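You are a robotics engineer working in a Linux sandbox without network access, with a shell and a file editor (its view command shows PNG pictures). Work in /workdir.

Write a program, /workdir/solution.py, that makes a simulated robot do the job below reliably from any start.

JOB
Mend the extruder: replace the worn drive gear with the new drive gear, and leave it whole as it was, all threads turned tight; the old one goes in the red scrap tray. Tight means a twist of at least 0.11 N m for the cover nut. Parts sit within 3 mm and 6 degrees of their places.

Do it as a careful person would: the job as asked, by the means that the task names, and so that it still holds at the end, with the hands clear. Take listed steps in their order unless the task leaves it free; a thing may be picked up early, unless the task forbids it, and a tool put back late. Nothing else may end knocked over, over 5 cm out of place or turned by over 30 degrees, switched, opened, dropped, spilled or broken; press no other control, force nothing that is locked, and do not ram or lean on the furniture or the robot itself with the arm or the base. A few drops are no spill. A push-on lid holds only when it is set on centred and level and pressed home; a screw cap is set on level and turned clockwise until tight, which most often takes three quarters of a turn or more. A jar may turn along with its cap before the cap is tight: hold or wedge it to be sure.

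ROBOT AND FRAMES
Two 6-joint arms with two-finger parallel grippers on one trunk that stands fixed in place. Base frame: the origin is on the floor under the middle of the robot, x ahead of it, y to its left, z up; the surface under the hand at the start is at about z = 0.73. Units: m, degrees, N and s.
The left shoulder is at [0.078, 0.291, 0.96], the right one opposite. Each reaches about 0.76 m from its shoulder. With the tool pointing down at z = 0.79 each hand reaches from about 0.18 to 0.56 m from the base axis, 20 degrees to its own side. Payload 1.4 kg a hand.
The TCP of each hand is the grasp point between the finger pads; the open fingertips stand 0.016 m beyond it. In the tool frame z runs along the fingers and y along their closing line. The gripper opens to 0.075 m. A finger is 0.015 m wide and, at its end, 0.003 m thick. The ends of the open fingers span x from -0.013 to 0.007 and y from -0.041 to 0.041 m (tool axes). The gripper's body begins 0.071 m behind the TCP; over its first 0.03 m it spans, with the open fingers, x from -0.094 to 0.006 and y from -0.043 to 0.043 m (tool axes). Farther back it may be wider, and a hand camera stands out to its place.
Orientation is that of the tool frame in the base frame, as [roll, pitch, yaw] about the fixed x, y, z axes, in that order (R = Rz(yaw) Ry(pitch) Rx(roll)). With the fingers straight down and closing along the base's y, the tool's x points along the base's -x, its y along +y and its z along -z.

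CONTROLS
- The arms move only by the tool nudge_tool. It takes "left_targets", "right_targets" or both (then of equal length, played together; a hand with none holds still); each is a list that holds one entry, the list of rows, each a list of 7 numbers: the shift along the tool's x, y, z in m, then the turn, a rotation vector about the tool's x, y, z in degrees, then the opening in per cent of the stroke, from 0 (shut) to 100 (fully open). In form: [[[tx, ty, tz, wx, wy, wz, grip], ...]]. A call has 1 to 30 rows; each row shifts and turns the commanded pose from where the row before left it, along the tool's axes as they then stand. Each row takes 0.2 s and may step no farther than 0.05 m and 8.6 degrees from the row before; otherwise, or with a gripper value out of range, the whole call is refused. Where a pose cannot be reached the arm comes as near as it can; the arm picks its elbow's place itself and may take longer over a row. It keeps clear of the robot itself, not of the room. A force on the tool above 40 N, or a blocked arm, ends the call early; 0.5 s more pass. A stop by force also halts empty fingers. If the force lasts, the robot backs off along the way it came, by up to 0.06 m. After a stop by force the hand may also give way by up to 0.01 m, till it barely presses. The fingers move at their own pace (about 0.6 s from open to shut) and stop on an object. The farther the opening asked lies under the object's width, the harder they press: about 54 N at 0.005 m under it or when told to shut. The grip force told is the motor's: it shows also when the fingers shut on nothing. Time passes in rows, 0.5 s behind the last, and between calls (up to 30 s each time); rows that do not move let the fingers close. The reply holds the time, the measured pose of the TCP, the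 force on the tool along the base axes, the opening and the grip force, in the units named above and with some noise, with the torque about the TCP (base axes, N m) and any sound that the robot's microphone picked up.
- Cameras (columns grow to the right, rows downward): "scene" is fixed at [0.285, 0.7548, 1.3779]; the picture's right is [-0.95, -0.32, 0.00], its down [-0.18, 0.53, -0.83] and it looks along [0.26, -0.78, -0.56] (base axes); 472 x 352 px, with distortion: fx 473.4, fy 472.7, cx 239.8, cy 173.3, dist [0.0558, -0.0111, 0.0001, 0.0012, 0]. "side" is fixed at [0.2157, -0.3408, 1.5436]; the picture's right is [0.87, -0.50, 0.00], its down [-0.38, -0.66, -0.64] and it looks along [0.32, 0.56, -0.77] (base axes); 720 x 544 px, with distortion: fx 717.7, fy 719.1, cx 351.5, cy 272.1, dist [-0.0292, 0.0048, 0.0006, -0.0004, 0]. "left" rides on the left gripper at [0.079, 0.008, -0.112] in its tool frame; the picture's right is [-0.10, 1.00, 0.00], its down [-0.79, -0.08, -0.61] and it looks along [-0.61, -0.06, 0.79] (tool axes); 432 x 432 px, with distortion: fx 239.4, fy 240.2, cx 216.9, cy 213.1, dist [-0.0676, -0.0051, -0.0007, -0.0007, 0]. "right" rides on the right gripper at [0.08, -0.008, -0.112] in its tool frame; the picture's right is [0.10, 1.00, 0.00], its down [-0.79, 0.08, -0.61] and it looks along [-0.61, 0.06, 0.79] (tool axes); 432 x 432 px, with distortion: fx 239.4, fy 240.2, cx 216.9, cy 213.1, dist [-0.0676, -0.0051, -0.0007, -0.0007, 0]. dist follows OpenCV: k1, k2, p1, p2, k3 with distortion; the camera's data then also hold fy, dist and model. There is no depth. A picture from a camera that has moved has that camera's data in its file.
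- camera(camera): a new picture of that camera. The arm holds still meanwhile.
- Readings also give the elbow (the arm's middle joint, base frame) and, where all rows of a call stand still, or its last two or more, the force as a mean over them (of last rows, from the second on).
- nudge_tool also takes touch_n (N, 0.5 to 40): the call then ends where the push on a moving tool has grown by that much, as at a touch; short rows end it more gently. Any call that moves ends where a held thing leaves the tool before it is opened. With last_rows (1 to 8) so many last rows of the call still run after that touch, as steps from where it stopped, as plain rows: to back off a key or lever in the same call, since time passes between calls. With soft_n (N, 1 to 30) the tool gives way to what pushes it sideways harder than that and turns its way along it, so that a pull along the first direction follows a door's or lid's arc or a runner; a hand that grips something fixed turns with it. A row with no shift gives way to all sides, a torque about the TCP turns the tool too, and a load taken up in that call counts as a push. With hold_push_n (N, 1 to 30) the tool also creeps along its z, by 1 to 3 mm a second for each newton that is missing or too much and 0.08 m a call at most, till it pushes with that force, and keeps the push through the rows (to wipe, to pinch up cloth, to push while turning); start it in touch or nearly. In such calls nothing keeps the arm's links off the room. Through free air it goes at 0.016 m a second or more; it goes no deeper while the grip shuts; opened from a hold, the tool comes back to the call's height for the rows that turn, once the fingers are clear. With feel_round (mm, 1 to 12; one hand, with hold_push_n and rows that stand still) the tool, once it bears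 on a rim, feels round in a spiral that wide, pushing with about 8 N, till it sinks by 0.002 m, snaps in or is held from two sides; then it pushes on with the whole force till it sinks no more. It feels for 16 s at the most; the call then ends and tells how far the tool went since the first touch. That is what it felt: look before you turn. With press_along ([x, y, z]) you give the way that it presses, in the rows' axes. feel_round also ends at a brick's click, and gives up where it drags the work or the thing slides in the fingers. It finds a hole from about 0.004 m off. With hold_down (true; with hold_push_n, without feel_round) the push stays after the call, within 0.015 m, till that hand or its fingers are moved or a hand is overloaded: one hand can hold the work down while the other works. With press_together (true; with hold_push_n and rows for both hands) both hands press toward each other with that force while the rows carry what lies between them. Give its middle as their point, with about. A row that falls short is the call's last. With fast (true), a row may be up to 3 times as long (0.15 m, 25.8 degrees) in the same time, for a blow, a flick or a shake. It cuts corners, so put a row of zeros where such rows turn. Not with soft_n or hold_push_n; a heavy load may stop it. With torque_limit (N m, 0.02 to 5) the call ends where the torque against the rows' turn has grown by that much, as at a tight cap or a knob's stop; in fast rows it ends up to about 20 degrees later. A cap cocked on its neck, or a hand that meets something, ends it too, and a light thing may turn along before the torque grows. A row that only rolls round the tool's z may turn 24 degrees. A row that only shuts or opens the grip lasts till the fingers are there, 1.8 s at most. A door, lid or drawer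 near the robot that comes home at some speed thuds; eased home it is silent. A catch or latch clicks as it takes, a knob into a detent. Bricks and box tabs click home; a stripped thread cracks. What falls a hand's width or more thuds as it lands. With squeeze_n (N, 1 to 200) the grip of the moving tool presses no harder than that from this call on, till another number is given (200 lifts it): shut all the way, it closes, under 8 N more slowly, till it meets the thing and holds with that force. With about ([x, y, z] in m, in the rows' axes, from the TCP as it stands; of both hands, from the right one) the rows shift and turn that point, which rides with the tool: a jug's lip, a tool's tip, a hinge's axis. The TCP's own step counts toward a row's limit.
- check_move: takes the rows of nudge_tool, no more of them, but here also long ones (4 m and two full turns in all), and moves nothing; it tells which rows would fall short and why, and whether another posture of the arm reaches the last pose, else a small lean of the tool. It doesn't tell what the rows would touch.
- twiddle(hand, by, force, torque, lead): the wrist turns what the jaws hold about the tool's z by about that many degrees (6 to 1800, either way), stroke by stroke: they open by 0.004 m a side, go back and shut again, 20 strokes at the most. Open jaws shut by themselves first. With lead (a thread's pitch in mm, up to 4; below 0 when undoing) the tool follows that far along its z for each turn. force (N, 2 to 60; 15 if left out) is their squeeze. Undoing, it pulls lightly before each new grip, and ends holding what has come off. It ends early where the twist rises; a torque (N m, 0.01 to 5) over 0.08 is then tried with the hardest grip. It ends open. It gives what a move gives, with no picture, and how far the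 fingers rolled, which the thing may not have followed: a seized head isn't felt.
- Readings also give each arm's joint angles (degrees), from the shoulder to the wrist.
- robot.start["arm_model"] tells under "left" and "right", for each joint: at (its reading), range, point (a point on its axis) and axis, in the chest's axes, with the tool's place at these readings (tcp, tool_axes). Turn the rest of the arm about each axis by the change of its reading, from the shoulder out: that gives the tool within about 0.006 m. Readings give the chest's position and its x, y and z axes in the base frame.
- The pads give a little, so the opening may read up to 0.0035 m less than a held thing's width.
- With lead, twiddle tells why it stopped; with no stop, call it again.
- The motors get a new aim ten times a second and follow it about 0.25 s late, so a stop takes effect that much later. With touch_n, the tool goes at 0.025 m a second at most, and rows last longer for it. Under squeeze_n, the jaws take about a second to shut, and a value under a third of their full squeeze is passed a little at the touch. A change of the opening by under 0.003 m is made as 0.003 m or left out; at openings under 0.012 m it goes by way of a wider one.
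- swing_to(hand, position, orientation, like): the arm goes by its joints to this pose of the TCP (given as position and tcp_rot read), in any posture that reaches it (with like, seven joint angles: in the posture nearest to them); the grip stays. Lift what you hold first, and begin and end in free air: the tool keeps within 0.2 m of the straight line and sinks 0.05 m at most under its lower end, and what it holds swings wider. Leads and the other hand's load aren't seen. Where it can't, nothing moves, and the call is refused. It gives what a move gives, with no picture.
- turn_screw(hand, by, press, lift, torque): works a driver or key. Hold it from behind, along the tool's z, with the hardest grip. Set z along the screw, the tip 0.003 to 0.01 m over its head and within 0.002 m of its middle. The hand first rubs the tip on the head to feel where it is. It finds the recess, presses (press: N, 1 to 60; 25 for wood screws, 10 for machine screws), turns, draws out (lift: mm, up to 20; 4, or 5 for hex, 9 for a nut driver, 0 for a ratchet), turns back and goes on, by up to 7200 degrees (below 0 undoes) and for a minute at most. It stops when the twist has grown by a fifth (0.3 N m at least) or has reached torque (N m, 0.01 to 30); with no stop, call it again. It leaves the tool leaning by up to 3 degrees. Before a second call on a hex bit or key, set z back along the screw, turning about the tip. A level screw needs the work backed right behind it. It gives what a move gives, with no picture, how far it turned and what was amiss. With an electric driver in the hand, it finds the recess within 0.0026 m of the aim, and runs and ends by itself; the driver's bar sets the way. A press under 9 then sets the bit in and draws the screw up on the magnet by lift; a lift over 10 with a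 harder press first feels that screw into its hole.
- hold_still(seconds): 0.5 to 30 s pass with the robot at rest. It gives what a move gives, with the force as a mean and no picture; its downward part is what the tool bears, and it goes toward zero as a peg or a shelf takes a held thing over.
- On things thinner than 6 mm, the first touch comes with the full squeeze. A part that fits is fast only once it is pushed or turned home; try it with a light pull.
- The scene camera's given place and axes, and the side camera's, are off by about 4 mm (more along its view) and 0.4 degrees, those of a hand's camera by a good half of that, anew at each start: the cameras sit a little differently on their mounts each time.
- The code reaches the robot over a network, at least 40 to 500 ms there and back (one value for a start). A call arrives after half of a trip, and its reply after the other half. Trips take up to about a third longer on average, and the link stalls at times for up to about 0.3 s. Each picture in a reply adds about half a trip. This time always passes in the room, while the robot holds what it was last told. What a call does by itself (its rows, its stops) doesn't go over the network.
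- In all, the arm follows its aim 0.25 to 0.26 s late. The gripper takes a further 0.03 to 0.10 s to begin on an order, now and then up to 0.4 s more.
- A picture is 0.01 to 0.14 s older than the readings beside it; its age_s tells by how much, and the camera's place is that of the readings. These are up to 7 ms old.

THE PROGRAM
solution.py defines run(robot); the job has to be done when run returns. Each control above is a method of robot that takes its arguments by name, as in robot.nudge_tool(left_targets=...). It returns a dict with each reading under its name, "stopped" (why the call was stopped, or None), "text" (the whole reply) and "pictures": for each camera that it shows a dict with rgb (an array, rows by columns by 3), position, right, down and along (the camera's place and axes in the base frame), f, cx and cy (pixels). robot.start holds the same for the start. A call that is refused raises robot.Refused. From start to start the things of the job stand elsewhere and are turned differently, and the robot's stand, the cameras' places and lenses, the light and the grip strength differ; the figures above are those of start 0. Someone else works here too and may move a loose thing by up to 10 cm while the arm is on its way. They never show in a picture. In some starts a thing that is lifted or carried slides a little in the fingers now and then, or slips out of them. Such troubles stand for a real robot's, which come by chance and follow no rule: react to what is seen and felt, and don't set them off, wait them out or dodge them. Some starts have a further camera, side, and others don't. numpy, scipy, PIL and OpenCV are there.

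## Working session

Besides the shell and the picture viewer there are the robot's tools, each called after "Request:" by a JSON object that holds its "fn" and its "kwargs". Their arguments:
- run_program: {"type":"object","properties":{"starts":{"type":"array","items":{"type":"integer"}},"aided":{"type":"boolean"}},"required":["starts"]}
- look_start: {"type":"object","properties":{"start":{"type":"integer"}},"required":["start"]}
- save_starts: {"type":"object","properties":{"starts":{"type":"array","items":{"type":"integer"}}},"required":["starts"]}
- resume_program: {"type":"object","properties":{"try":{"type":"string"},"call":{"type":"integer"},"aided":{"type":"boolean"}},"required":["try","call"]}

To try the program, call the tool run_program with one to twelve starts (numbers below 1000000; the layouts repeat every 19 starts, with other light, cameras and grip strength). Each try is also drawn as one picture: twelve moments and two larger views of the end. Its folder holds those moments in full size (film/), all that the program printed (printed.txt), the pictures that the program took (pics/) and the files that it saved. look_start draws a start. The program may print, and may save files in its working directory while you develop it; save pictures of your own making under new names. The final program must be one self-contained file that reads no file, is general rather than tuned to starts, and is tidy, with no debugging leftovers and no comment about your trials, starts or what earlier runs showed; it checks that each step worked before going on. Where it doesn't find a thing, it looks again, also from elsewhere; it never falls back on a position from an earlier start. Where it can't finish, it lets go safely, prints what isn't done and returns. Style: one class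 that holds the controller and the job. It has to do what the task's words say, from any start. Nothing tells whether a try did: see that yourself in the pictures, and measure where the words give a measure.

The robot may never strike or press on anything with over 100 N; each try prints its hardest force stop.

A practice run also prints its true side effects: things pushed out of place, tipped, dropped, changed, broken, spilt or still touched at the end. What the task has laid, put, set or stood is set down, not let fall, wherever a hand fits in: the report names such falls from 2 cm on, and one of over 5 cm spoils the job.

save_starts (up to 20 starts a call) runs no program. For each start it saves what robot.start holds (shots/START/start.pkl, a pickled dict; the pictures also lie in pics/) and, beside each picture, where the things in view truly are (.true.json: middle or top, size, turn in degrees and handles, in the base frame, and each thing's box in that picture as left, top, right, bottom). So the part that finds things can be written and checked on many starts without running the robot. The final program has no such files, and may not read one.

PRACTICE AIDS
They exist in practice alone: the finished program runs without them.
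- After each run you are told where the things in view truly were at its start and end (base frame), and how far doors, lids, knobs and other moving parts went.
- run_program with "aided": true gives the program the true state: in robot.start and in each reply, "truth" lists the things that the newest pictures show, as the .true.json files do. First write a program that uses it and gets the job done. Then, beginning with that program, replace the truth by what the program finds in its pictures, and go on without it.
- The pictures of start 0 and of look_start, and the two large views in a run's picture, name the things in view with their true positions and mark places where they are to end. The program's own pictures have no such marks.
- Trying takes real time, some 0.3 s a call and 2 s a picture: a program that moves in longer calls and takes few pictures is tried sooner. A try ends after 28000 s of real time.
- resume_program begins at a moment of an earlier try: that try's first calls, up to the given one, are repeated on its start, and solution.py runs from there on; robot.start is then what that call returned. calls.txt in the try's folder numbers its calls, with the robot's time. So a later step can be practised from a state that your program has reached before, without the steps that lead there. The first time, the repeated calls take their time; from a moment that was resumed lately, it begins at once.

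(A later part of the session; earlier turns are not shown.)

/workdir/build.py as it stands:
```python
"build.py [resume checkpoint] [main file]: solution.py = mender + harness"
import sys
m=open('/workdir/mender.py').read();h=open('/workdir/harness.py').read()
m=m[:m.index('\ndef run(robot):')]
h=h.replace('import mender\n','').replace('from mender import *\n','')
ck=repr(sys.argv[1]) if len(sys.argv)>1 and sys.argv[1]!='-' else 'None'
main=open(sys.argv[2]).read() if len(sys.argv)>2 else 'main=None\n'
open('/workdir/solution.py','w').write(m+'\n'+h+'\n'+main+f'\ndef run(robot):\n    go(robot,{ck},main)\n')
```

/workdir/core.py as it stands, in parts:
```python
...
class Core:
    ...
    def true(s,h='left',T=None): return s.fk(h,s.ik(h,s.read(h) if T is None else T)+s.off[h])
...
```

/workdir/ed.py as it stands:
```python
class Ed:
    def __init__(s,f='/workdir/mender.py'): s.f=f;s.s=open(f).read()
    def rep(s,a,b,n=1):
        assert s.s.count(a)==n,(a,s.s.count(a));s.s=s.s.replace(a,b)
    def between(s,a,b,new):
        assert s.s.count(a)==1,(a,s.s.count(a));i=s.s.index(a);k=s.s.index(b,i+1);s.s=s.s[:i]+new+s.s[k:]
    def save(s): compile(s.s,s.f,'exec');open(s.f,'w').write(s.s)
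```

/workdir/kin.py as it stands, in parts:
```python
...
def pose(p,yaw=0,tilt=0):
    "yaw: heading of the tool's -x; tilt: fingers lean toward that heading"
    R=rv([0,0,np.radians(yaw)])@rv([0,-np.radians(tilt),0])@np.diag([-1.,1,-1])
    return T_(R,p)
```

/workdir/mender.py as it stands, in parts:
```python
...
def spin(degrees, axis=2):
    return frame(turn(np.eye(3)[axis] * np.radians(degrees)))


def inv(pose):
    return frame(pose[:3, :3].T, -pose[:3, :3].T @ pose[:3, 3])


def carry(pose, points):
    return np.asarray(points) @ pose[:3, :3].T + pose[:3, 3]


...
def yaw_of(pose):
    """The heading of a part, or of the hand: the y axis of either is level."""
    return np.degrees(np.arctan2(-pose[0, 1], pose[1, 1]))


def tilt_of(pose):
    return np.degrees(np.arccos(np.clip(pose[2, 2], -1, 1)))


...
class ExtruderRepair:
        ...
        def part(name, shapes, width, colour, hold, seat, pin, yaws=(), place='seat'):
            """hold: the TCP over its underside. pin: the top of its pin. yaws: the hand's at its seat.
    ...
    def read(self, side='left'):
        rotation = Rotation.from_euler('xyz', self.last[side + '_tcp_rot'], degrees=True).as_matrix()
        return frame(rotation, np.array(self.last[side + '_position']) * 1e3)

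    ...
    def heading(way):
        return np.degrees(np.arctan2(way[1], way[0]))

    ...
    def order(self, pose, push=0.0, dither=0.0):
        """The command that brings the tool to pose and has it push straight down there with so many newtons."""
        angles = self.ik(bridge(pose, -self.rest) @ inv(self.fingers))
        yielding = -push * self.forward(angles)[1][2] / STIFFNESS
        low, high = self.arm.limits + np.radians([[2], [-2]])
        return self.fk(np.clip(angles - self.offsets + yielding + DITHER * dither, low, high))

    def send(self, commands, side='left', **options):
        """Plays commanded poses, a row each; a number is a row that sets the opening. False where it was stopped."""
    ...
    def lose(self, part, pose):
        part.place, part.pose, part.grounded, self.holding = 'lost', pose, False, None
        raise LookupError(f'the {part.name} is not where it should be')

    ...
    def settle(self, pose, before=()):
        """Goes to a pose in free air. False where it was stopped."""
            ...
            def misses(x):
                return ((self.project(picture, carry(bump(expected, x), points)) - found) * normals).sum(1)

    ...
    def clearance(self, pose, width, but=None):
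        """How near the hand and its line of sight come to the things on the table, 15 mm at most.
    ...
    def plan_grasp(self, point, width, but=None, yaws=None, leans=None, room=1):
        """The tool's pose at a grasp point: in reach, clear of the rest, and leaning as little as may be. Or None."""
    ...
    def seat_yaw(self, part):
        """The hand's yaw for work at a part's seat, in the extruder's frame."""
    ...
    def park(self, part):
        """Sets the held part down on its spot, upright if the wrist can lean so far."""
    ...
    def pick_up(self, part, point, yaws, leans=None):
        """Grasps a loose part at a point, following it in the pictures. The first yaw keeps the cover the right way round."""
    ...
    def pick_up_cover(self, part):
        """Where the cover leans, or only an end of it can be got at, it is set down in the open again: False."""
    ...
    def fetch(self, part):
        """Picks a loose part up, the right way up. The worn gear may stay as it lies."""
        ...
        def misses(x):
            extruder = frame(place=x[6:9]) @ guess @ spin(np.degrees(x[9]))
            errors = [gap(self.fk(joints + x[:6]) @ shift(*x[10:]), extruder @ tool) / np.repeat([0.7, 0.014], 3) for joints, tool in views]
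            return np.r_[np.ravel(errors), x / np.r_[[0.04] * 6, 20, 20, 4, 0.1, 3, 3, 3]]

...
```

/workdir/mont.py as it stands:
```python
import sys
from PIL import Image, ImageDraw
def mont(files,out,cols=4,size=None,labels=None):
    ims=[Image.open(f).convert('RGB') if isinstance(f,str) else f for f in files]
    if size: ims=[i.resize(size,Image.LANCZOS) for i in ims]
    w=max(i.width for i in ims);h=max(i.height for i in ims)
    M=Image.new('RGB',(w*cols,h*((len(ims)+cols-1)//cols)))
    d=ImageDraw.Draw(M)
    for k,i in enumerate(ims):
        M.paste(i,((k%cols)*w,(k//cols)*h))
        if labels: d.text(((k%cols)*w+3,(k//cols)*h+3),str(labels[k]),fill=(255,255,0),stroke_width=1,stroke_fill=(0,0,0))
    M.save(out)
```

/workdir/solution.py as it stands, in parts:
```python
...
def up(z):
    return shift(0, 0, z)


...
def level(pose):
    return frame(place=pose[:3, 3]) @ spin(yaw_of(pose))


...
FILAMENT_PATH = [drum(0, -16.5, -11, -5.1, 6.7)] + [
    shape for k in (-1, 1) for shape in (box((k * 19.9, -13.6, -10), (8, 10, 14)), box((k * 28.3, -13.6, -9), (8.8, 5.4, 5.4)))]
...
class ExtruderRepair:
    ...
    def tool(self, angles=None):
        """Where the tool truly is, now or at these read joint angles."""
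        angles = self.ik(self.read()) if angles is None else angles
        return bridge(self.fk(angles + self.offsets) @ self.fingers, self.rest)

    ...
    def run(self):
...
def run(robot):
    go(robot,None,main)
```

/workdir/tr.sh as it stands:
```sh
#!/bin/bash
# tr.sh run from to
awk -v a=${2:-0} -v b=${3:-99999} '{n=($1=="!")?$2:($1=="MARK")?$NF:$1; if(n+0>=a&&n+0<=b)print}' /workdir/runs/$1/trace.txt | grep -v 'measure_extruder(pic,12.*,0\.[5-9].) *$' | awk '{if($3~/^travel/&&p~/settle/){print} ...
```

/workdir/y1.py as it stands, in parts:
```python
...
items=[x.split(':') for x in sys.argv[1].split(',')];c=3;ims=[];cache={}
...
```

```bash
cd /workdir && cat > /tmp/e.py <<'EOF'
from ed import Ed
e=Ed()
e.between("    def pick_up_cover(self, part):","    def fetch(self, part):",'''    def pick_up_cover(self, part):
        """Where the cover leans, or only an end of it can be got at, it is set down in the open again: False."""
        flat, uphill = tilt_of(part.pose) < 25, self.heading(part.pose[:2, 1] * part.pose[2, 1])
        yaws = yaw_of(part.pose) + self.seat_yaw(part) + np.array([0, 180]) if flat else [uphill]
        leans, options = None if flat else (45, 38, 30), []
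        for along in (0, -18, 18, -34, 34):
            point = carry(part.pose, (0, along, 0)) + (0, 0, part.hold)
            grasp = self.plan_grasp(point, part.width + 8, part, yaws, leans, -6)
            room = -99 if grasp is None else self.clearance(grasp, part.width + 8, part)
            options.append((min(room, 7 + 4 * len(part.misses)) - abs(along) / 8, along, point))
        _, along, point = max(options, key=lambda option: option[0])
        self.pick_up(part, point, yaws, leans)
        if flat and not along:
            return True
        self.park(part)
        return False

''')
e.rep("""        ways = [([0] if part in self.knobs else [0, 180], back, forward)] + [([side], lean, lean) for lean in (20, 35, 5) for side in (0, 180)]
""","""        ways = [([0] if part in self.knobs else [0, 180], back, forward)]
        ways += [([side], lean, lean) for lean in (20, 35, 5) for side in (0, 180)]
""")
e.rep("""        self.send([self.order(axis @ spin(-yaw) @ inv(axis) @ start, 1.5, 0.3 * (-1) ** k) for k, yaw in enumerate(np.linspace(0, angle, 11))])
""","""        self.send([self.order(axis @ spin(-angle * k / 10) @ inv(axis) @ start, 1.5, 0.3 * (-1) ** k) for k in range(11)])
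""")
e.rep("""            self.settle(part.pose @ approach)
        part.doubted = False
""","""            if not self.settle(part.pose @ approach):
                part.misses.append(part.pose[:2, 3])
                self.lose(part, part.pose)
        part.doubted = False
""")
e.save()
EOF
cp /tmp/e.py e_tmp.py && python3 e_tmp.py && export OMP_NUM_THREADS=1 OPENBLAS_NUM_THREADS=1 && time python3 y9.py; grep -n "drop of\|MARK\|Trying\|Stopped" runs/040_start63/trace.txt | head -30
```

```text
040_start56:116 False q0.31 [522.21  83.65 809.16] y-1 t0 true [497. 134. 780.] y-5 t52 11s
040_start56:121 True q0.96 [493.64 138.49 784.91] y-96 t52 true [497. 134. 780.] y-5 t52 11s along -18 yaw -6 lean 45 clear 6.9
040_start56:125 False q0.46 [522.21  83.65 809.16] y-1 t0 true [497. 134. 780.] y-5 t52 9s
040_start56:129 True q0.64 [499.26 137.44 781.87] y-96 t50 true [497. 134. 780.] y-5 t52 10s along -34 yaw -6 lean 45 clear 11.2
040_start56:133 False q0.18 [522.21  83.65 809.16] y-1 t0 true [497. 135. 781.] y-10 t52 4s
040_start56:137 False q0.51 [522.21  83.65 809.16] y-1 t0 true [497. 136. 781.] y-11 t53 10s
040_start65:187 True q0.75 [514.82 136.22 779.79] y-142 t54 true [500. 137. 778.] y-51 t54 10s along 0 yaw -52 lean 45 clear 10.0
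040_start65:192 True q0.66 [516.   135.68 778.33] y-141 t55 true [500. 137. 778.] y-51 t54 11s along 0 yaw -51 lean 45 clear 8.8
040_start65:196 True q0.85 [513.98 137.86 779.83] y-141 t54 true [500. 137. 778.] y-51 t54 13s along 0 yaw -51 lean 45 clear 10.1
040_start65:200 True q0.90 [514.88 138.59 779.91] y-142 t54 true [500. 137. 778.] y-51 t54 11s along 0 yaw -52 lean 45 clear 9.5
040_start65:204 True q0.60 [518.29 135.8  774.81] y-137 t48 true [500. 137. 778.] y-51 t54 13s along -18 yaw -47 lean 45 clear 12.5
040_start65:208 True q0.95 [513.9  138.39 779.63] y-141 t55 true [500. 137. 778.] y-51 t54 11s along 0 yaw -51 lean 45 clear 10.3
040_start63:220 True q0.95 [558.7  161.19 744.93] y82 t2 true [550. 154. 743.] y-11 t0 10s along -34 yaw -8 lean 20 clear 1.1
040_start63:236 True q0.93 [558.81 162.38 744.65] y82 t2 true [550. 154. 743.] y-11 t0 10s along -34 yaw -8 lean 20 clear 1.4
040_start53:176 True q0.92 [527.14 143.76 745.03] y85 t1 true [523. 151. 743.] y-5 t0 10s along 34 yaw -5 lean 40 clear 6.9
040_start53:192 True q0.93 [528.92 145.29 744.58] y85 t1 true [524. 150. 743.] y-5 t0 11s along 34 yaw -5 lean 40 clear 7.4
040_start64:157 True q0.97 [531.09 196.24 745.08] y70 t2 true [531. 194. 743.] y-21 t0 11s along 34 yaw -20 lean 38 clear 1.5
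040_start64:162 True q0.97 [531.1  196.26 745.57] y70 t1 true [531. 194. 743.] y-21 t0 11s along 34 yaw -20 lean 38 clear 2.2
3:MARK survey None call 0
33:MARK take_off feed wheel call 15
61:The drop of feed wheel at call 25 row 5 of 20
62:Trying again: the feed wheel is not where it should be.
88:MARK take_off cover nut 1 call 39
141:MARK take_off cover nut 2 call 70
205:MARK take_off cover call 113
230:MARK scrap worn gear call 126
266:MARK put_on new gear call 146
400:MARK put_on cover call 211
408:Trying again: the cover is not where it should be.
443:Trying again: the cover is not where it should be.
471:Trying again: the cover is not where it should be.
504:Trying again: the cover is not where it should be.
552:Trying again: the cover is not where it should be.
585:Trying again: the cover is not where it should be.
618:Stopped: the cover is not to be found. Not done: put on the cover, put on the cover nut 1, put on the cover nut 2, put on the feed wheel
real	1m37.961s
user	3m7.537s
sys	0m0.561s
```

```bash
cd /workdir && W=220 ./tr.sh 040_start63 211 240 | sed -f F.sed | cut -c1-190; cat y1.py; python3 y1.py 040_start63:213,220,236; ls runs/040_start63/film | head -20
```

```text
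MARK put_on cover call 211
 211 548 put_on(cover)
 211 548 set_on(cover)
 211 548 fetch(cover)
 211 548 pick_up(cover,[496.4 207.3 758. ],[-11.8 168.2])
 212 555 travel(<-36.8 121.7 -17.4 y-14 t20>,62,True) -> <-36.4 121.7 -17.7 y-14 t20> w61.6 g0 
 213 555 measure_loose(pic,cover,24,0.10) -> False [496.4 207.3 744.2]<-33.5 120.9 -63.2 y76 t0> q0.00 TRUE [550. 154. 743.] y-11 t0 
 213 555 find(cover)
 213 555 inspect(cover,[496.4 207.3 742.4])
 214 557 travel(<-36.8 121.7 -15.2 y-14 t20>,62,False) -> <-37.6 122.1 -17.2 y-14 t20> w61.6 g0 
 215 557 measure_loose(pic,cover,26,3,0.55) -> False [496.4 207.3 744.2]<-33.5 120.9 -63.2 y76 t0> q0.21 TRUE [550. 154. 743.] y-11 t0 
 215 557 inspect(cover,[496.4 207.3 742.4]) -> False 
 216 564 travel(<-37.6 122.1 72.0 y-14 t20>,75,False) -> <-37.2 122.9 70.0 y-14 t20> w74.6 g0 
 217 567 travel(<-31.9 122.0 96.6 y36 t0>,75,False) -> <-31.1 122.2 99.4 y35 t1> w74.6 g0 
 218 567 spot_coloured(pic,cover) -> ([554.3 165.2 742.4]) 
 218 567 inspect(cover,[554.3 165.2 742.4],0.55)
 219 572 travel(<23.0 80.0 -15.2 y-92 t20>,62,False) -> <24.2 80.9 -9.9 y-92 t20> w61.6 g0 
 220 572 measure_loose(pic,cover,26,3,0.55) -> True [558.7 161.2 744.9]<27.0 72.6 -62.5 y79 t2> q0.95 TRUE [550. 154. 743.] y-11 t0 
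 220 572 upside_down(pic,cover) -> False 
 220 572 inspect(cover,[554.3 165.2 742.4],0.55) -> True 
 220 572 put_on(cover)
 220 572 set_on(cover)
 220 572 fetch(cover)
 220 572 pick_up(cover,[558.7 161.3 758.7],[ -8.5 171.5])
 222 583 travel(<23.8 72.6 -16.6 y-11 t19>,52,True) -> <23.8 73.1 -17.2 y-11 t19> w51.5 g0 
 223 583 measure_loose(pic,cover,24,3) -> True [559.8 158.9 745.6]<28.2 70.1 -61.8 y80 t1> q1.00 TRUE [550. 154. 743.] y-11 t0 
 223 583 upside_down(pic,cover) -> False 
 224 587 settle(<24.5 70.5 -44.1 y-10 t21>) -> True <29.3 77.0 -36.2 y-10 t22> w51.4 g0 
 225 587 measure_loose(pic,cover,8,3) -> True [559.3 156.1 745.2]<27.5 67.3 -62.2 y80 t1> q1.00 TRUE [550. 154. 743.] y-11 t0 
 225 587 upside_down(pic,cover) -> False 
 226 590 settle(<23.9 67.9 -44.4 y-10 t21>) -> True <29.4 76.6 -36.3 y-10 t22> w51.4 g0 
 227 590 measure_loose(pic,cover,8,3) -> True [559.2 155.9 745.2]<27.4 67.1 -62.2 y80 t1> q1.00 TRUE [550. 154. 743.] y-11 t0 
 227 590 upside_down(pic,cover) -> False 
 228 594 settle(<23.8 67.7 -44.4 y-10 t21>) -> True <28.9 76.5 -36.1 y-10 t21> w51.4 g0 
 229 594 measure_loose(pic,cover,8,3) -> True [559. 155.8 745.3]<27.2 67.1 -62.1 y80 t1> q1.00 TRUE [550. 154. 743.] y-11 t0 
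 229 594 upside_down(pic,cover) -> False 
 230 597 settle(<23.6 67.7 -44.4 y-10 t21>) -> True <28.8 76.3 -36.5 y-10 t21> w51.4 g0 
 231 597 measure_loose(pic,cover,8,3) -> True [559.2 155.6 745.2]<27.4 66.8 -62.2 y80 t1> q1.00 TRUE [550. 154. 743.] y-11 t0 
 231 597 upside_down(pic,cover) -> False 
 232 600 settle(<23.8 67.4 -44.4 y-10 t21>) -> True <28.4 76.1 -37.0 y-10 t21> w51.4 g0 
 234 602 find(cover)
 234 602 inspect(cover,[559.2 155.6 742.4])
 235 608 travel(<27.7 71.8 -15.2 y-93 t26>,62,False) -> <26.5 70.2 -12.6 y-94 t27> w62.4 g0 
 236 608 measure_loose(pic,cover,26,3,0.55) -> True [558.8 162.4 744.6]<27.2 73.7 -62.7 y79 t2> q0.93 TRUE [550. 154. 743.] y-11 t0 
 236 608 upside_down(pic,cover) -> False 
 236 608 inspect(cover,[559.2 155.6 742.4]) -> True 
 236 608 put_on(cover)
 236 608 set_on(cover)
 236 608 fetch(cover)
 236 608 pick_up(cover,[558.7 162.5 758.4],[ -8.5 171.5])
 238 620 travel(<24.1 73.9 -16.9 y-11 t19>,52,True) -> <23.7 72.0 -15.8 y-11 t19> w52.5 g0 
 239 620 measure_loose(pic,cover,24,3) -> True [559.7 158.2 745.5]<28.0 69.5 -61.9 y80 t1> q1.00 TRUE [550. 154. 743.] y-11 t0 
 239 620 upside_down(pic,cover) -> False 
"y1.py run:n,... : whole pictures with the true place of steel parts"
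import sys
from lg import *
items=[x.split(':') for x in sys.argv[1].split(',')];c=3;ims=[];cache={}
for run,n in items:
    n=int(n);j=ck(run,n)
    if run not in cache: cache[run]={p['n']:p for p in pics(run)}
    p=cache[run][n];im=Image.fromarray(p['rgb']);d=ImageDraw.Draw(im)
    for t in p['truth'] or []:
        if t['name'] in('worn drive gear','cover nut') and 'centre' in t:
            u=j.project(p,carry(inv(p['eye']),np.array(t['centre'])*1e3));d.ellipse([*(u-28),*(u+28)],outline='lime')
    im=im.rotate(180);ImageDraw.Draw(im).text((4,4),f'{run}:{n}',fill='yellow');ims.append(im)
m=Image.new('RGB',(432*c,432*((len(ims)+c-1)//c)))
for k,i in enumerate(ims): m.paste(i,(k%c*432,k//c*432))
m.save('pics/v.png')
00_0s.png
01_43s.png
02_72s.png
03_122s.png
04_161s.png
05_236s.png
06_296s.png
07_412s.png
08_507s.png
09_705s.png
10_837s.png
11_901s.pngTraceback (most recent call last):
  File "/workdir/y1.py", line 5, in <module>
    for run,n in items:
        ^^^^^
ValueError: not enough values to unpack (expected 2, got 1)
```

```bash
cd /workdir && python3 y1.py 040_start63:218,040_start63:220,040_start63:223,040_start63:227,040_start53:176,040_start64:157; ls runs/040_start63; python3 - <<'EOF'
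import json,glob
print(open('/workdir/start0/pics/000_scene.json').read()[:300])
for f in sorted(glob.glob('/workdir/shots/0/pics/*scene*.true.json'))[:1]:
    for t in json.load(open(f)): print({k:v for k,v in t.items() if k!='box'})
EOF
```

```text
calls.txt
ck_0.pkl
ck_113.pkl
ck_126.pkl
ck_146.pkl
ck_15.pkl
ck_211.pkl
ck_39.pkl
ck_70.pkl
film
film.png
log.pkl
pics
printed.txt
solution.py
trace.txt
{"position": [0.285, 0.7548, 1.3779], "right": [-0.9475, -0.3198, 0.0], "down": [-0.1802, 0.5339, -0.8261], "along": [0.2642, -0.7827, -0.5635], "f": 473.4, "cx": 239.8, "cy": 173.3, "fy": 472.7, "dist": [0.0558, -0.0111, 0.0001, 0.0012, 0], "model": "radial", "age_s": 0.048}Traceback (most recent call last):
  File "<stdin>", line 4, in <module>
AttributeError: 'str' object has no attribute 'items'
```

View /workdir/pics/v.png

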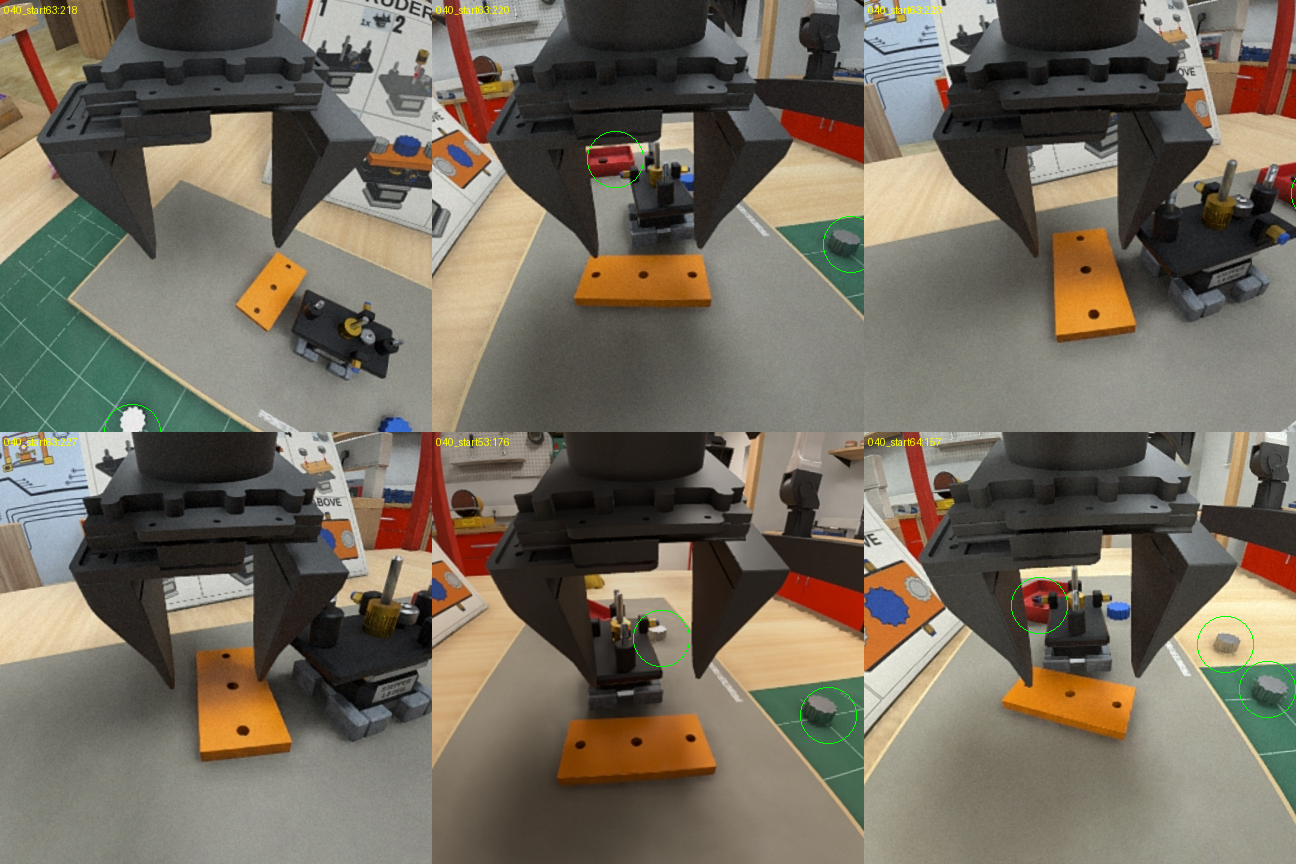

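```bash
cd /workdir && for s in 51 53 56 64 65 66; do echo == $s; grep -A2 "drop of\|MARK" runs/040_start$s/trace.txt | grep "drop of\|MARK\|find(\|Trying" | tail -5; grep -A4 "drop of" runs/040_start$s/trace.txt | tail -4| cut -c1-150; done
```

```text
== 51
 134  422 find(new gear)
MARK put_on cover call 161
MARK put_on cover nut 1 call 176
The drop of cover nut 1 at call 183 row 11 of 16
Trying again: the cover nut 1 is not where it should be.
      ! 184 None heard: thud
Trying again: the cover nut 1 is not where it should be.
 184  555 find(cover nut 1)
 184  555  inspect(cover nut 1,[472.5 115.9 744.5])
== 53
 130  402 find(new gear)
The drop of new gear at call 138 row 7 of 16
Trying again: the new gear is not where it should be.
 139  423 find(new gear)
MARK put_on cover call 160
Trying again: the new gear is not where it should be.
 139  423 find(new gear)
 139  423  inspect(new gear,[441.9  71.9 744.6])
 140  427   travel(<-90.9 -1.7 -7.5 y-31 t22>,33,False) ->  <-89.7 -1.8 -3.7 y-31 t22> w33.1 g0 F[ 0.7 -0.2 -0.4] Mz0.04
== 56
MARK take_off cover nut 2 call 71
MARK take_off cover call 106
The drop of cover at call 113 row 4 of 17
Trying again: the cover is not where it should be.
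 114  327 find(cover)
Trying again: the cover is not where it should be.
 114  327 find(cover)
 114  327  inspect(cover,[514.1 102.4 788.2])
 115  330   travel(<-8.8 22.0 28.8 y-83 t20>,62,False) ->  <-7.6 21.3 34.0 y-83 t20> w62.2 g0 F[ 0.1 -1.1  0.4] Mz0.00
== 64
 131  355 find(new gear)
MARK put_on cover call 148
The drop of cover at call 154 row 10 of 16
Trying again: the cover is not where it should be.
 155  406 find(cover)
Trying again: the cover is not where it should be.
 155  406 find(cover)
 155  406  inspect(cover,[519.  214.4 744.2])
 156  410   travel(<-3.7 85.4 -15.2 y-86 t20>,62,False) ->  <-2.5 85.0 -12.2 y-86 t20> w62.2 g0 F[-0.6 -0.3  1. ] Mz0.01
== 65
Trying again: the new gear is not where it should be.
MARK put_on cover call 178
The drop of cover at call 184 row 11 of 16
Trying again: the cover is not where it should be.
 185  532 find(cover)
Trying again: the cover is not where it should be.
 185  532 find(cover)
 185  532  inspect(cover,[520.5 139.5 744.2])
 186  535   travel(<-20.0 63.4 -15.2 y-64 t26>,62,False) ->  <-17.9 61.9 -10.3 y-65 t26> w62.1 g0 F[ 0.9 -0.6  0.5] Mz0.01
== 66
MARK take_off cover nut 2 call 59
MARK take_off cover call 97
MARK scrap worn gear call 110
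The drop of worn gear at call 121 row 10 of 15
Trying again: the worn gear is not where it should be.
      ! 122 None heard: thud
Trying again: the worn gear is not where it should be.
 122  369 find(worn gear)
 122  369  inspect(worn gear,[505.4  10.6 745.5])
```

```bash
cd /workdir && head -3 runs/040_start53/calls.txt | cut -c1-200; W=200 ./tr.sh 040_start53 160 178 | sed -f F.sed | cut -c1-170 | head -30; grep -n "Trying\|Stopped" runs/040_start66/trace.txt | head; tail -3 runs/040_start66/trace.txt | cut -c1-200; cat lg.py
```

```text
1 2.3 s nudge_tool
2 7.8 s nudge_tool
3 8.2 s camera
MARK put_on cover call 160
 160 473 put_on(cover)
 160 473 set_on(cover)
 160 473 fetch(cover)
 160 473 pick_up(cover,[529. 147.4 759.1],[ -4.6 175.4])
 162 481 travel(<-4.4 71.8 -18.5 y-5 t23>,52,True) -> <-2.1 69.9 11.7 y-6 t24> w52.2 g0 
 163 481 measure_loose(pic,cover,24,3) -> True [529.9 147.4 743.5]<0.9 71.4 -66.1 y85 t1> q1.00 TRUE [523. 151. 743.] y-5 t0 
 163 481 upside_down(pic,cover) -> False 
 164 486 settle(<-3.4 71.8 -48.4 y-5 t23>) -> True <-0.6 71.4 8.9 y-6 t25> w52.2 g0 
 165 486 measure_loose(pic,cover,8,3) -> True [530.1 146.2 741.7]<1.1 70.2 -67.8 y85 t1> q1.00 TRUE [523. 151. 743.] y-5 t0 
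 165 486 upside_down(pic,cover) -> False 
 ! 166 stopped in row 6 (left hand): the force on the tool passed its limit at 40 N (the readings are from after the stop); the commanded pose is now the measured one sto
 166 488 settle(<-3.3 70.6 -50.1 y-5 t23>) -> False <1.2 79.4 -11.2 y-5 t23> w52.6 g0 
 167 488 measure_loose(pic,cover,8,3) -> True [529.9 145.8 745.3]<0.9 69.8 -64.3 y85 t2> q1.00 TRUE [523. 151. 743.] y-5 t0 
 167 488 upside_down(pic,cover) -> False 
 ! 168 None stops so far: 1, the hardest at 40 N
 168 493 settle(<-3.5 70.4 -46.6 y-5 t23>) -> True <10.4 79.4 -27.1 y-4 t26> w52.2 g0 
 169 493 measure_loose(pic,cover,8,3) -> True [529. 144.6 745.2]<0.0 68.5 -64.3 y85 t1> q1.00 TRUE [523. 151. 743.] y-5 t0 
 169 493 upside_down(pic,cover) -> False 
 ! 170 None stops so far: 1, the hardest at 40 N
 170 498 settle(<-4.3 69.1 -46.6 y-5 t23>) -> True <8.7 79.1 -30.9 y-4 t26> w51.8 g0 
 171 498 measure_loose(pic,cover,8,3) -> True [528.2 143.5 744.6]<-0.8 67.5 -64.9 y85 t1> q0.99 TRUE [523. 151. 743.] y-5 t0 
 171 498 upside_down(pic,cover) -> False 
 ! 172 None stops so far: 1, the hardest at 40 N
 172 502 settle(<-5.1 68.0 -47.2 y-5 t23>) -> True <8.4 78.9 -31.5 y-4 t25> w51.8 g0 
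 ! 173 None stops so far: 1, the hardest at 40 N
 ! 174 None stops so far: 1, the hardest at 40 N
 174 504 find(cover)
 174 504 inspect(cover,[528.2 143.5 744.6])
 ! 175 None stops so far: 1, the hardest at 40 N
115:Trying again: the cover nut 1 is not where it should be.
233:Trying again: the worn gear is not where it should be.
260:Trying again: the worn gear is not where it should be.
287:Trying again: the worn gear is not where it should be.
349:Trying again: the worn gear is not where it should be.
427:Stopped: the worn gear is not to be found. Not done: scrap the worn gear, put on the new gear, put on the cover, put on the cover nut 1, put on the cover nut 2, put on the feed wheel
 230  801 withdraw()
 232  808  travel(<18.2 -100.5 123.5 y-34 t26>,None,False) ->  <3.9 -89.8 112.4 y-34 t25> w42.6 g0 F[-0.6  0.9 -1. ] Mz-0.02
cpu 204.520242264 clock 808.4
import pickle,glob,numpy as np,cv2
from types import SimpleNamespace
from mender import *
from PIL import Image,ImageDraw
from mont import mont
np.set_printoptions(precision=2,suppress=True,linewidth=200)
def log(run):
    f=open(f'/workdir/runs/{run}/log.pkl','rb');out=[]
    while True:
        try: out.append(pickle.load(f))
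        except EOFError: return out
def ck(run,n=None):
    fs=sorted(glob.glob(f'/workdir/runs/{run}/ck_*.pkl'),key=lambda f:int(f.split('_')[-1][:-4]))
    f=fs[0] if n is None else [f for f in fs if int(f.split('_')[-1][:-4])<=n][-1]
    j=ExtruderRepair.__new__(ExtruderRepair);j.__dict__.update(pickle.load(open(f,'rb')));return j
def pics(run,cam='left'):
    out=[]
    for n,k,kw,r in log(run):
        if k=='camera' and kw['camera']==cam:
            p=r['pictures'][cam];p['n']=n;p['truth']=r.get('truth');p['reply']=r;out.append(p)
    return out
def draw(j,p,items,half=(55,45),z=5,gamma=.75,c=None):
    "items: (pose in camera,shapes,colour)"
    U=[]
    for T,sh,col in items:
        P,D=j.visible_edges(T,sh,p['hand'],1.0);U.append((j.project(p,carry(T,P)),col))
    if c is None: c=np.median(U[0][0],0) if len(U[0][0]) else (216,190)
    crop=[int(c[0]-half[0]),int(c[1]-half[1]),int(c[0]+half[0]),int(c[1]+half[1])]
    im=Image.fromarray((255*(p['rgb']/255.)**gamma).astype(np.uint8)).crop(crop);im=im.resize((int(im.width*z),int(im.height*z)),Image.BICUBIC);d=ImageDraw.Draw(im)
    for u,col in U:
        for x,y in (u+.5-crop[:2])*z: d.ellipse([x-.7,y-.7,x+.7,y+.7],fill=col)
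    return im.rotate(180)
def overlay(j,p,**k):
    items=[]
    for f in p.get('fits',[]):
        if f[0] in('load','loose'): items.insert(0,(f[1],f[2],'lime'))
    e=[f for f in p.get('fits',[]) if f[0]=='extruder']
    if e:
        pl=dict(e[-1][3]);items.append((e[-1][1][0],COVER[:1]+BODY[:1] if pl['cover']=='seat' else BODY+e[-1][2],'cyan'))
    return draw(j,p,items,**k) if items else Image.fromarray(p['rgb']).rotate(180)
```

```bash
cd /workdir && cat > m4.py <<'EOF'
CASES=[('040_start63',211,211),('040_start53',160,160),('040_start56',114,106),('040_start64',155,148),('040_start65',185,178),('040_start66',122,110),('040_start51',184,176)]
def main(j):
    step,part=j.steps[0]
    if CASE[1]!=CASE[2]:
        j.robot.n=CASE[1];j.last=j.robot.start;j.aim['left']=j.read();j.doubt=1;j.rest=np.zeros(6);j.opening=part.width-7;j.holding=None
        part.place='lost';part.grounded=False;part.pose=level(j.tool())@up(-part.hold)
        if part is j.worn and not j.path_shapes: j.path_shapes=FILAMENT_PATH
    j.steps=j.steps[:1];type(j).run(j)
_go=go
def go(robot,ck,main):
    global CASE
    def miss(c):
        t=[float(l.split()[1]) for l in open(f'/workdir/runs/{c[0]}/calls.txt') if l.split()[0]==str(c[1])][0]
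        return abs(t-robot.start['clock'])
    CASE=min(CASES,key=miss);print(CASE,miss(CASE));_go(robot,f'{CASE[0]}/ck_{CASE[2]}.pkl',main)
EOF
python3 build.py - m4.py && tail -5 solution.py
```

```text
        return abs(t-robot.start['clock'])
    CASE=min(CASES,key=miss);print(CASE,miss(CASE));_go(robot,f'{CASE[0]}/ck_{CASE[2]}.pkl',main)

def run(robot):
    go(robot,None,main)
```

Request:
{"fn": "resume_program", "kwargs": {"try": "040_start63", "call": 211, "aided": true}}

```text
start 63: the program ran to its end; ended at 641 s after 31 calls; force stops 0; side effects: none; picture: runs/041_start63/film.png
truly, at the start (base frame, m): new drive gear middle [0.395, 0.014, 0.737], turned 88.0 degrees; extruder cover middle [0.525, 0.08, 0.804], turned -90.0 degrees; cover nut middle [0.525, 0.115, 0.815], turned -90.0 degrees; cover nut middle [0.525, 0.045, 0.815], turned -90.0 degrees; feed wheel middle [0.525, 0.08, 0.819], turned -90.0 degrees; red scrap tray top [0.575, -0.12, 0.743], turned -90.0 degrees; extruder body middle [0.525, 0.08, 0.78], turned -90.0 degrees; printer repair board middle [0.535, 0.08, 0.741], turned -90.0 degrees; scrap tray middle [0.575, -0.12, 0.75], turned -90.0 degrees
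truly, at the end (base frame, m): new drive gear middle [0.525, 0.08, 0.791], turned 4.0 degrees; extruder cover middle [0.55, 0.154, 0.743], turned -11.0 degrees; cover nut middle [0.367, 0.141, 0.737], turned -101.0 degrees; cover nut middle [0.367, 0.216, 0.737], turned -78.0 degrees; feed wheel middle [0.47, -0.006, 0.745], turned -25.0 degrees; worn drive gear middle [0.584, -0.099, 0.751], turned -42.0 degrees; red scrap tray top [0.575, -0.12, 0.743], turned -90.0 degrees; extruder body middle [0.525, 0.08, 0.78], turned -90.0 degrees; printer repair board middle [0.535, 0.08, 0.741], turned -90.0 degrees; pink screen cloth middle [0.605, 0.513, 0.751], its own corners [[0.566, 0.601, 0.732], [0.589, 0.51, 0.731], [0.641, 0.447, 0.731], [0.622, 0.545, 0.78]], 20% lying open; scrap tray middle [0.575, -0.12, 0.75], turned -90.0 degrees; yellow bench cloth middle [0.606, -0.383, 0.749], its own corners [[0.542, -0.316, 0.739], [0.591, -0.387, 0.73], [0.579, -0.429, 0.742], [0.66, -0.312, 0.731]], 25% lying open; extruder leaflet middle [0.842, 0.042, 0.863], turned -83.0 degrees
('040_start63', 211, 211) 0.0
Trying again: the cover is not where it should be.
Trying again: 'left'.
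Trying again: 'left'.
Trying again: 'left'.
Trying again: 'left'.
Trying again: 'left'.
Trying again: 'left'.
Trying again: 'left'.
Trying again: 'left'.
Trying again: 'left'.
Stopped: too many attempts. Not done: put on the cover
cpu 33.121463268 clock 641.4
```

```bash
cd /workdir && sed -i "s/^    j.steps=j.steps\[:1\]/    j.robot.start=dict(j.robot.start,pictures=j.robot.camera(camera='left')['pictures'])\n    j.steps=j.steps[:1]/" m4.py && python3 build.py - m4.py
```

```text
(no output)
```

Request:
{"fn": "resume_program", "kwargs": {"try": "040_start63", "call": 211, "aided": true}}

```text
start 63: the program ran to its end; ended at 705 s after 64 calls; force stops 0; side effects: none; picture: runs/042_start63/film.png
truly, at the start (base frame, m): new drive gear middle [0.395, 0.014, 0.737], turned 88.0 degrees; extruder cover middle [0.525, 0.08, 0.804], turned -90.0 degrees; cover nut middle [0.525, 0.115, 0.815], turned -90.0 degrees; cover nut middle [0.525, 0.045, 0.815], turned -90.0 degrees; feed wheel middle [0.525, 0.08, 0.819], turned -90.0 degrees; red scrap tray top [0.575, -0.12, 0.743], turned -90.0 degrees; extruder body middle [0.525, 0.08, 0.78], turned -90.0 degrees; printer repair board middle [0.535, 0.08, 0.741], turned -90.0 degrees; scrap tray middle [0.575, -0.12, 0.75], turned -90.0 degrees
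truly, at the end (base frame, m): new drive gear middle [0.525, 0.08, 0.791], turned 4.0 degrees; extruder cover middle [0.525, 0.08, 0.804], turned -90.0 degrees; cover nut middle [0.367, 0.141, 0.737], turned -101.0 degrees; cover nut middle [0.367, 0.216, 0.737], turned -78.0 degrees; feed wheel middle [0.47, -0.006, 0.745], turned -25.0 degrees; worn drive gear middle [0.584, -0.099, 0.751], turned -42.0 degrees; red scrap tray top [0.575, -0.12, 0.743], turned -90.0 degrees; extruder body middle [0.525, 0.08, 0.78], turned -90.0 degrees; printer repair board middle [0.535, 0.08, 0.741], turned -90.0 degrees; scrap tray middle [0.575, -0.12, 0.75], turned -90.0 degrees; extruder leaflet middle [0.842, 0.042, 0.863], turned -83.0 degrees; yellow bench cloth middle [0.606, -0.383, 0.749], its own corners [[0.542, -0.316, 0.739], [0.591, -0.387, 0.73], [0.579, -0.429, 0.742], [0.66, -0.312, 0.731]], 25% lying open
('040_start63', 211, 211) 0.0
Trying again: the cover is not where it should be.
The extruder is mended.
cpu 21.095522662 clock 704.8
```

Request:
{"fn": "resume_program", "kwargs": {"try": "040_start56", "call": 114, "aided": true}}

```text
start 56: the program ran to its end; ended at 461 s after 49 calls; force stops 0; side effects: none; picture: runs/043_start56/film.png
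truly, at the start (base frame, m): new drive gear middle [0.441, -0.117, 0.747], turned 177.0 degrees; extruder cover middle [0.525, 0.08, 0.804], turned -90.0 degrees; cover nut middle [0.525, 0.115, 0.815], turned -90.0 degrees; cover nut middle [0.525, 0.045, 0.815], turned -90.0 degrees; feed wheel middle [0.525, 0.08, 0.819], turned -90.0 degrees; red scrap tray top [0.543, -0.065, 0.743], turned -121.0 degrees; extruder body middle [0.525, 0.08, 0.78], turned -90.0 degrees; printer repair board middle [0.535, 0.08, 0.741], turned -90.0 degrees; scrap tray middle [0.543, -0.065, 0.75], turned -121.0 degrees
truly, at the end (base frame, m): new drive gear middle [0.441, -0.117, 0.747], turned 177.0 degrees; extruder cover middle [0.487, 0.2, 0.743], turned -12.0 degrees; cover nut middle [0.472, 0.004, 0.746], turned 19.0 degrees; cover nut middle [0.37, 0.137, 0.737], turned -97.0 degrees; feed wheel middle [0.563, 0.261, 0.745], turned -38.0 degrees; worn drive gear middle [0.525, 0.08, 0.791], turned -87.0 degrees; red scrap tray top [0.543, -0.065, 0.743], turned -121.0 degrees; extruder body middle [0.525, 0.08, 0.78], turned -89.0 degrees; printer repair board middle [0.535, 0.08, 0.741], turned -90.0 degrees; scrap tray middle [0.543, -0.065, 0.75], turned -121.0 degrees; extruder leaflet middle [0.799, 0.065, 0.863], turned -92.0 degrees; pink screen cloth middle [0.605, 0.513, 0.751], its own corners [[0.566, 0.601, 0.732], [0.589, 0.51, 0.731], [0.641, 0.447, 0.731], [0.622, 0.545, 0.78]], 20% lying open; yellow bench cloth middle [0.606, -0.383, 0.749], its own corners [[0.542, -0.316, 0.739], [0.591, -0.387, 0.73], [0.579, -0.429, 0.742], [0.66, -0.312, 0.731]], 25% lying open
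('040_start56', 114, 106) 0.0
Trying again: the cover is not where it should be.
The extruder is mended.
cpu 33.094716393 clock 461.4
```

Request:
{"fn": "resume_program", "kwargs": {"try": "040_start66", "call": 122, "aided": true}}

```text
start 66: the program ran to its end; ended at 466 s after 33 calls; force stops 0; side effects: none; picture: runs/044_start66/film.png
truly, at the start (base frame, m): new drive gear middle [0.442, 0.116, 0.747], turned -62.0 degrees; extruder cover middle [0.525, 0.08, 0.804], turned -90.0 degrees; cover nut middle [0.525, 0.115, 0.815], turned -90.0 degrees; cover nut middle [0.525, 0.045, 0.815], turned -90.0 degrees; feed wheel middle [0.525, 0.08, 0.819], turned -90.0 degrees; red scrap tray top [0.566, -0.066, 0.743], turned -105.0 degrees; extruder body middle [0.525, 0.08, 0.78], turned -90.0 degrees; printer repair board middle [0.535, 0.08, 0.741], turned -90.0 degrees; scrap tray middle [0.566, -0.066, 0.75], turned -105.0 degrees
truly, at the end (base frame, m): new drive gear middle [0.442, 0.116, 0.747], turned -62.0 degrees; extruder cover middle [0.483, 0.2, 0.743], turned -13.0 degrees; cover nut middle [0.368, 0.141, 0.737], turned -100.0 degrees; cover nut middle [0.367, 0.214, 0.737], turned -82.0 degrees; feed wheel middle [0.47, -0.008, 0.745], turned 2.0 degrees; worn drive gear middle [0.574, -0.048, 0.751], turned -5.0 degrees; red scrap tray top [0.566, -0.066, 0.743], turned -105.0 degrees; extruder body middle [0.525, 0.08, 0.78], turned -91.0 degrees; scrap tray middle [0.566, -0.066, 0.75], turned -105.0 degrees; printer repair board middle [0.535, 0.08, 0.741], turned -90.0 degrees; extruder leaflet middle [0.784, 0.155, 0.863], turned -89.0 degrees; yellow bench cloth middle [0.606, -0.383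, 0.749], its own corners [[0.542, -0.316, 0.739], [0.591, -0.387, 0.73], [0.579, -0.429, 0.742], [0.66, -0.312, 0.731]], 25% lying open
('040_start66', 122, 110) 0.0
The extruder is mended.
cpu 29.351050329 clock 465.7
```

Request:
{"fn": "resume_program", "kwargs": {"try": "040_start64", "call": 155, "aided": true}}

```text
start 64: the program ran to its end; ended at 491 s after 35 calls; force stops 0; side effects: none; picture: runs/045_start64/film.png
truly, at the start (base frame, m): new drive gear middle [0.455, 0.189, 0.747], turned -66.0 degrees; extruder cover middle [0.525, 0.13, 0.804], turned -90.0 degrees; cover nut middle [0.525, 0.165, 0.815], turned -90.0 degrees; cover nut middle [0.525, 0.095, 0.815], turned -90.0 degrees; feed wheel middle [0.525, 0.13, 0.819], turned -90.0 degrees; red scrap tray top [0.572, 0.005, 0.743], turned -117.0 degrees; extruder body middle [0.525, 0.13, 0.78], turned -90.0 degrees; printer repair board middle [0.535, 0.13, 0.741], turned -90.0 degrees; scrap tray middle [0.572, 0.005, 0.75], turned -117.0 degrees
truly, at the end (base frame, m): new drive gear middle [0.525, 0.13, 0.791], turned -139.0 degrees; extruder cover middle [0.525, 0.13, 0.804], turned -89.0 degrees; cover nut middle [0.369, 0.189, 0.737], turned -100.0 degrees; cover nut middle [0.367, 0.116, 0.737], turned -99.0 degrees; feed wheel middle [0.472, 0.043, 0.745], turned 7.0 degrees; red scrap tray top [0.572, 0.005, 0.743], turned -117.0 degrees; extruder body middle [0.525, 0.13, 0.78], turned -89.0 degrees; printer repair board middle [0.535, 0.13, 0.741], turned -90.0 degrees; scrap tray middle [0.572, 0.005, 0.75], turned -117.0 degrees; extruder leaflet middle [0.779, 0.236, 0.863], turned -93.0 degrees; yellow bench cloth middle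 [0.606, -0.333, 0.749], its own corners [[0.542, -0.266, 0.739], [0.591, -0.337, 0.73], [0.579, -0.379, 0.742], [0.66, -0.262, 0.731]], 25% lying open
('040_start64', 155, 148) 0.0
The extruder is mended.
cpu 16.064630209 clock 490.9
```

```bash
cd /workdir; W=220 ./tr.sh 042_start63 211 280 | sed -f F.sed | cut -c1-170 | grep -v "upside_down\|follow_load" | sed -n 14,52p
```

```text
 217 564 travel(<-36.7 121.9 72.0 y-14 t20>,75,False) -> <-36.7 122.5 69.4 y-14 t20> w74.6 g0 
 218 567 travel(<-31.9 122.0 96.6 y36 t0>,75,False) -> <-32.2 122.5 99.5 y36 t0> w74.6 g0 
 219 567 spot_coloured(pic,cover) -> ([554.3 165.4 742.4]) 
 219 567 inspect(cover,[554.3 165.4 742.4],0.55)
 220 572 travel(<23.0 80.2 -15.2 y-92 t20>,62,False) -> <24.9 81.2 -9.7 y-92 t20> w61.6 g0 
 221 572 measure_loose(pic,cover,50,3,0.55) -> True [558.9 161.3 744.8]<27.3 72.6 -62.6 y80 t2> q0.97 TRUE [550. 154. 743.] y-11 t0 
 221 572 inspect(cover,[554.3 165.4 742.4],0.55) -> True 
 221 572 put_on(cover)
 221 572 set_on(cover)
 221 572 fetch(cover)
 221 572 pick_up_cover(cover)
 221 572 pick_up(cover,[592.6 156.5 758.3],[ -8.2 171.8],None)
 223 589 travel(<57.4 66.6 -17.4 y-10 t20>,52) -> <57.9 65.8 -16.3 y-10 t20> w51.5 g0 
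 224 589 measure_loose(pic,cover,24,3) -> True [559.7 155.6 746.7]<28.0 66.8 -60.7 y80 t1> q1.00 TRUE [550. 154. 743.] y-11 t0 
 225 593 settle(<57.8 61.3 -42.7 y-10 t21>) -> True <56.9 59.6 -44.0 y-10 t21> w51.5 g0 
 226 593 measure_loose(pic,cover,8,3) -> True [559.5 156.6 746.4]<27.8 67.8 -61.0 y80 t1> q1.00 TRUE [550. 154. 743.] y-11 t0 
 227 596 settle(<57.6 62.5 -43.0 y-10 t21>) -> True <57.6 62.7 -42.6 y-10 t21> w51.5 g0 
 228 596 measure_loose(pic,cover,8,3) -> True [559.7 156.6 746. ]<28.0 67.8 -61.3 y80 t1> q0.99 TRUE [550. 154. 743.] y-11 t0 
 229 598 close_on(cover,<28.0 67.8 -61.3 y80 t1>) -> <57.6 62.7 -42.6 y-10 t21> w43.0 g53 
 230 598 measure_loose(pic,cover,6,3,0.50) -> True [559.7 156.8 746.1]<28.0 68.0 -61.3 y80 t1> q0.99 TRUE [550. 154. 743.] y-10 t0 
 231 602 glide(<65.2 81.2 -22.6 y-10 t21>,3) -> <64.1 81.0 -23.4 y-10 t21> w43.0 g53  part<34.4 86.4 -42.0 y80 t1> held[34.8 0.1 6.8] q0.99
 231 602 park(cover)
 232 609 travel(<-6.0 114.0 -30.7 y-14 t20>) -> <-7.2 114.2 -31.8 y-14 t20> w43.0 g53  part<-36.7 121.7 -49.9 y76 t0> held[34.8 0.1 6.8] q0.99
 233 609 set_down(<-6.3 114.2 -42.9 y-14 t20>)
 234 612 glide(<-6.3 114.2 -43.9 y-14 t20>,3) -> <-6.6 114.7 -44.1 y-14 t20> w43.0 g53  part<-35.8 121.9 -62.2 y76 t0> held[34.4 -0.2 6.6] q0.98
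 235 614 glide(<-6.3 114.2 -47.9 y-14 t20>,4) -> <-5.2 114.3 -44.6 y-14 t20> w43.0 g52  part<-34.3 121.5 -62.8 y76 t0> held[34.4 -0.2 6.6] q0.98
 235 614 let_go(loose)
 236 616 pick_up_cover(cover) -> False 
 236 616 pick_up_cover(cover)
 236 616 pick_up(cover,[495.5 207.9 758.4],[-11.9 168.1],None)
 237 622 travel(<-37.6 122.3 -17.0 y-14 t20>,62) -> <-36.8 122.1 -15.6 y-14 t20> w62.1 g0 
 238 622 measure_loose(pic,cover,24,0.10) -> True [494.6 210.5 744.4]<-35.1 124.1 -63.0 y76 t1> q1.00 TRUE [486. 205. 743.] y-14 t0 
 239 626 settle(<-38.5 124.7 -45.3 y-14 t20>) -> True <-38.5 125.1 -45.2 y-14 t20> w62.1 g0 
 240 626 measure_loose(pic,cover,8,0.10) -> True [495.7 209.9 743.9]<-34.0 123.5 -63.5 y76 t1> q0.99 TRUE [486. 205. 743.] y-14 t0 
 241 628 close_on(cover,<-34.0 123.5 -63.5 y76 t1>) -> <-38.7 124.9 -45.2 y-14 t20> w43.0 g53 
 242 628 measure_loose(pic,cover,6,0.10,0.50) -> True [495.8 210.2 743.9]<-33.9 123.8 -63.5 y76 t1> q1.00 TRUE [486. 205. 743.] y-14 t0 
 242 628 pick_up_cover(cover) -> True 
 242 628 offer(cover,-90,0)
 243 634 travel(<0.1 4.7 61.8 y-90 t20>) -> <0.6 5.7 61.5 y-90 t19> w43.0 g53  part<0.6 1.0 43.2 y0 t0> held[ 1.7 -0.1 18.8] q1.00
```

```bash
cd /workdir && cp mender.py mender_v046.py && cp mender.py solution.py && python3 -m pyflakes solution.py 2>/dev/null; awk 'length>140' solution.py | wc -l
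```

```text
0
```

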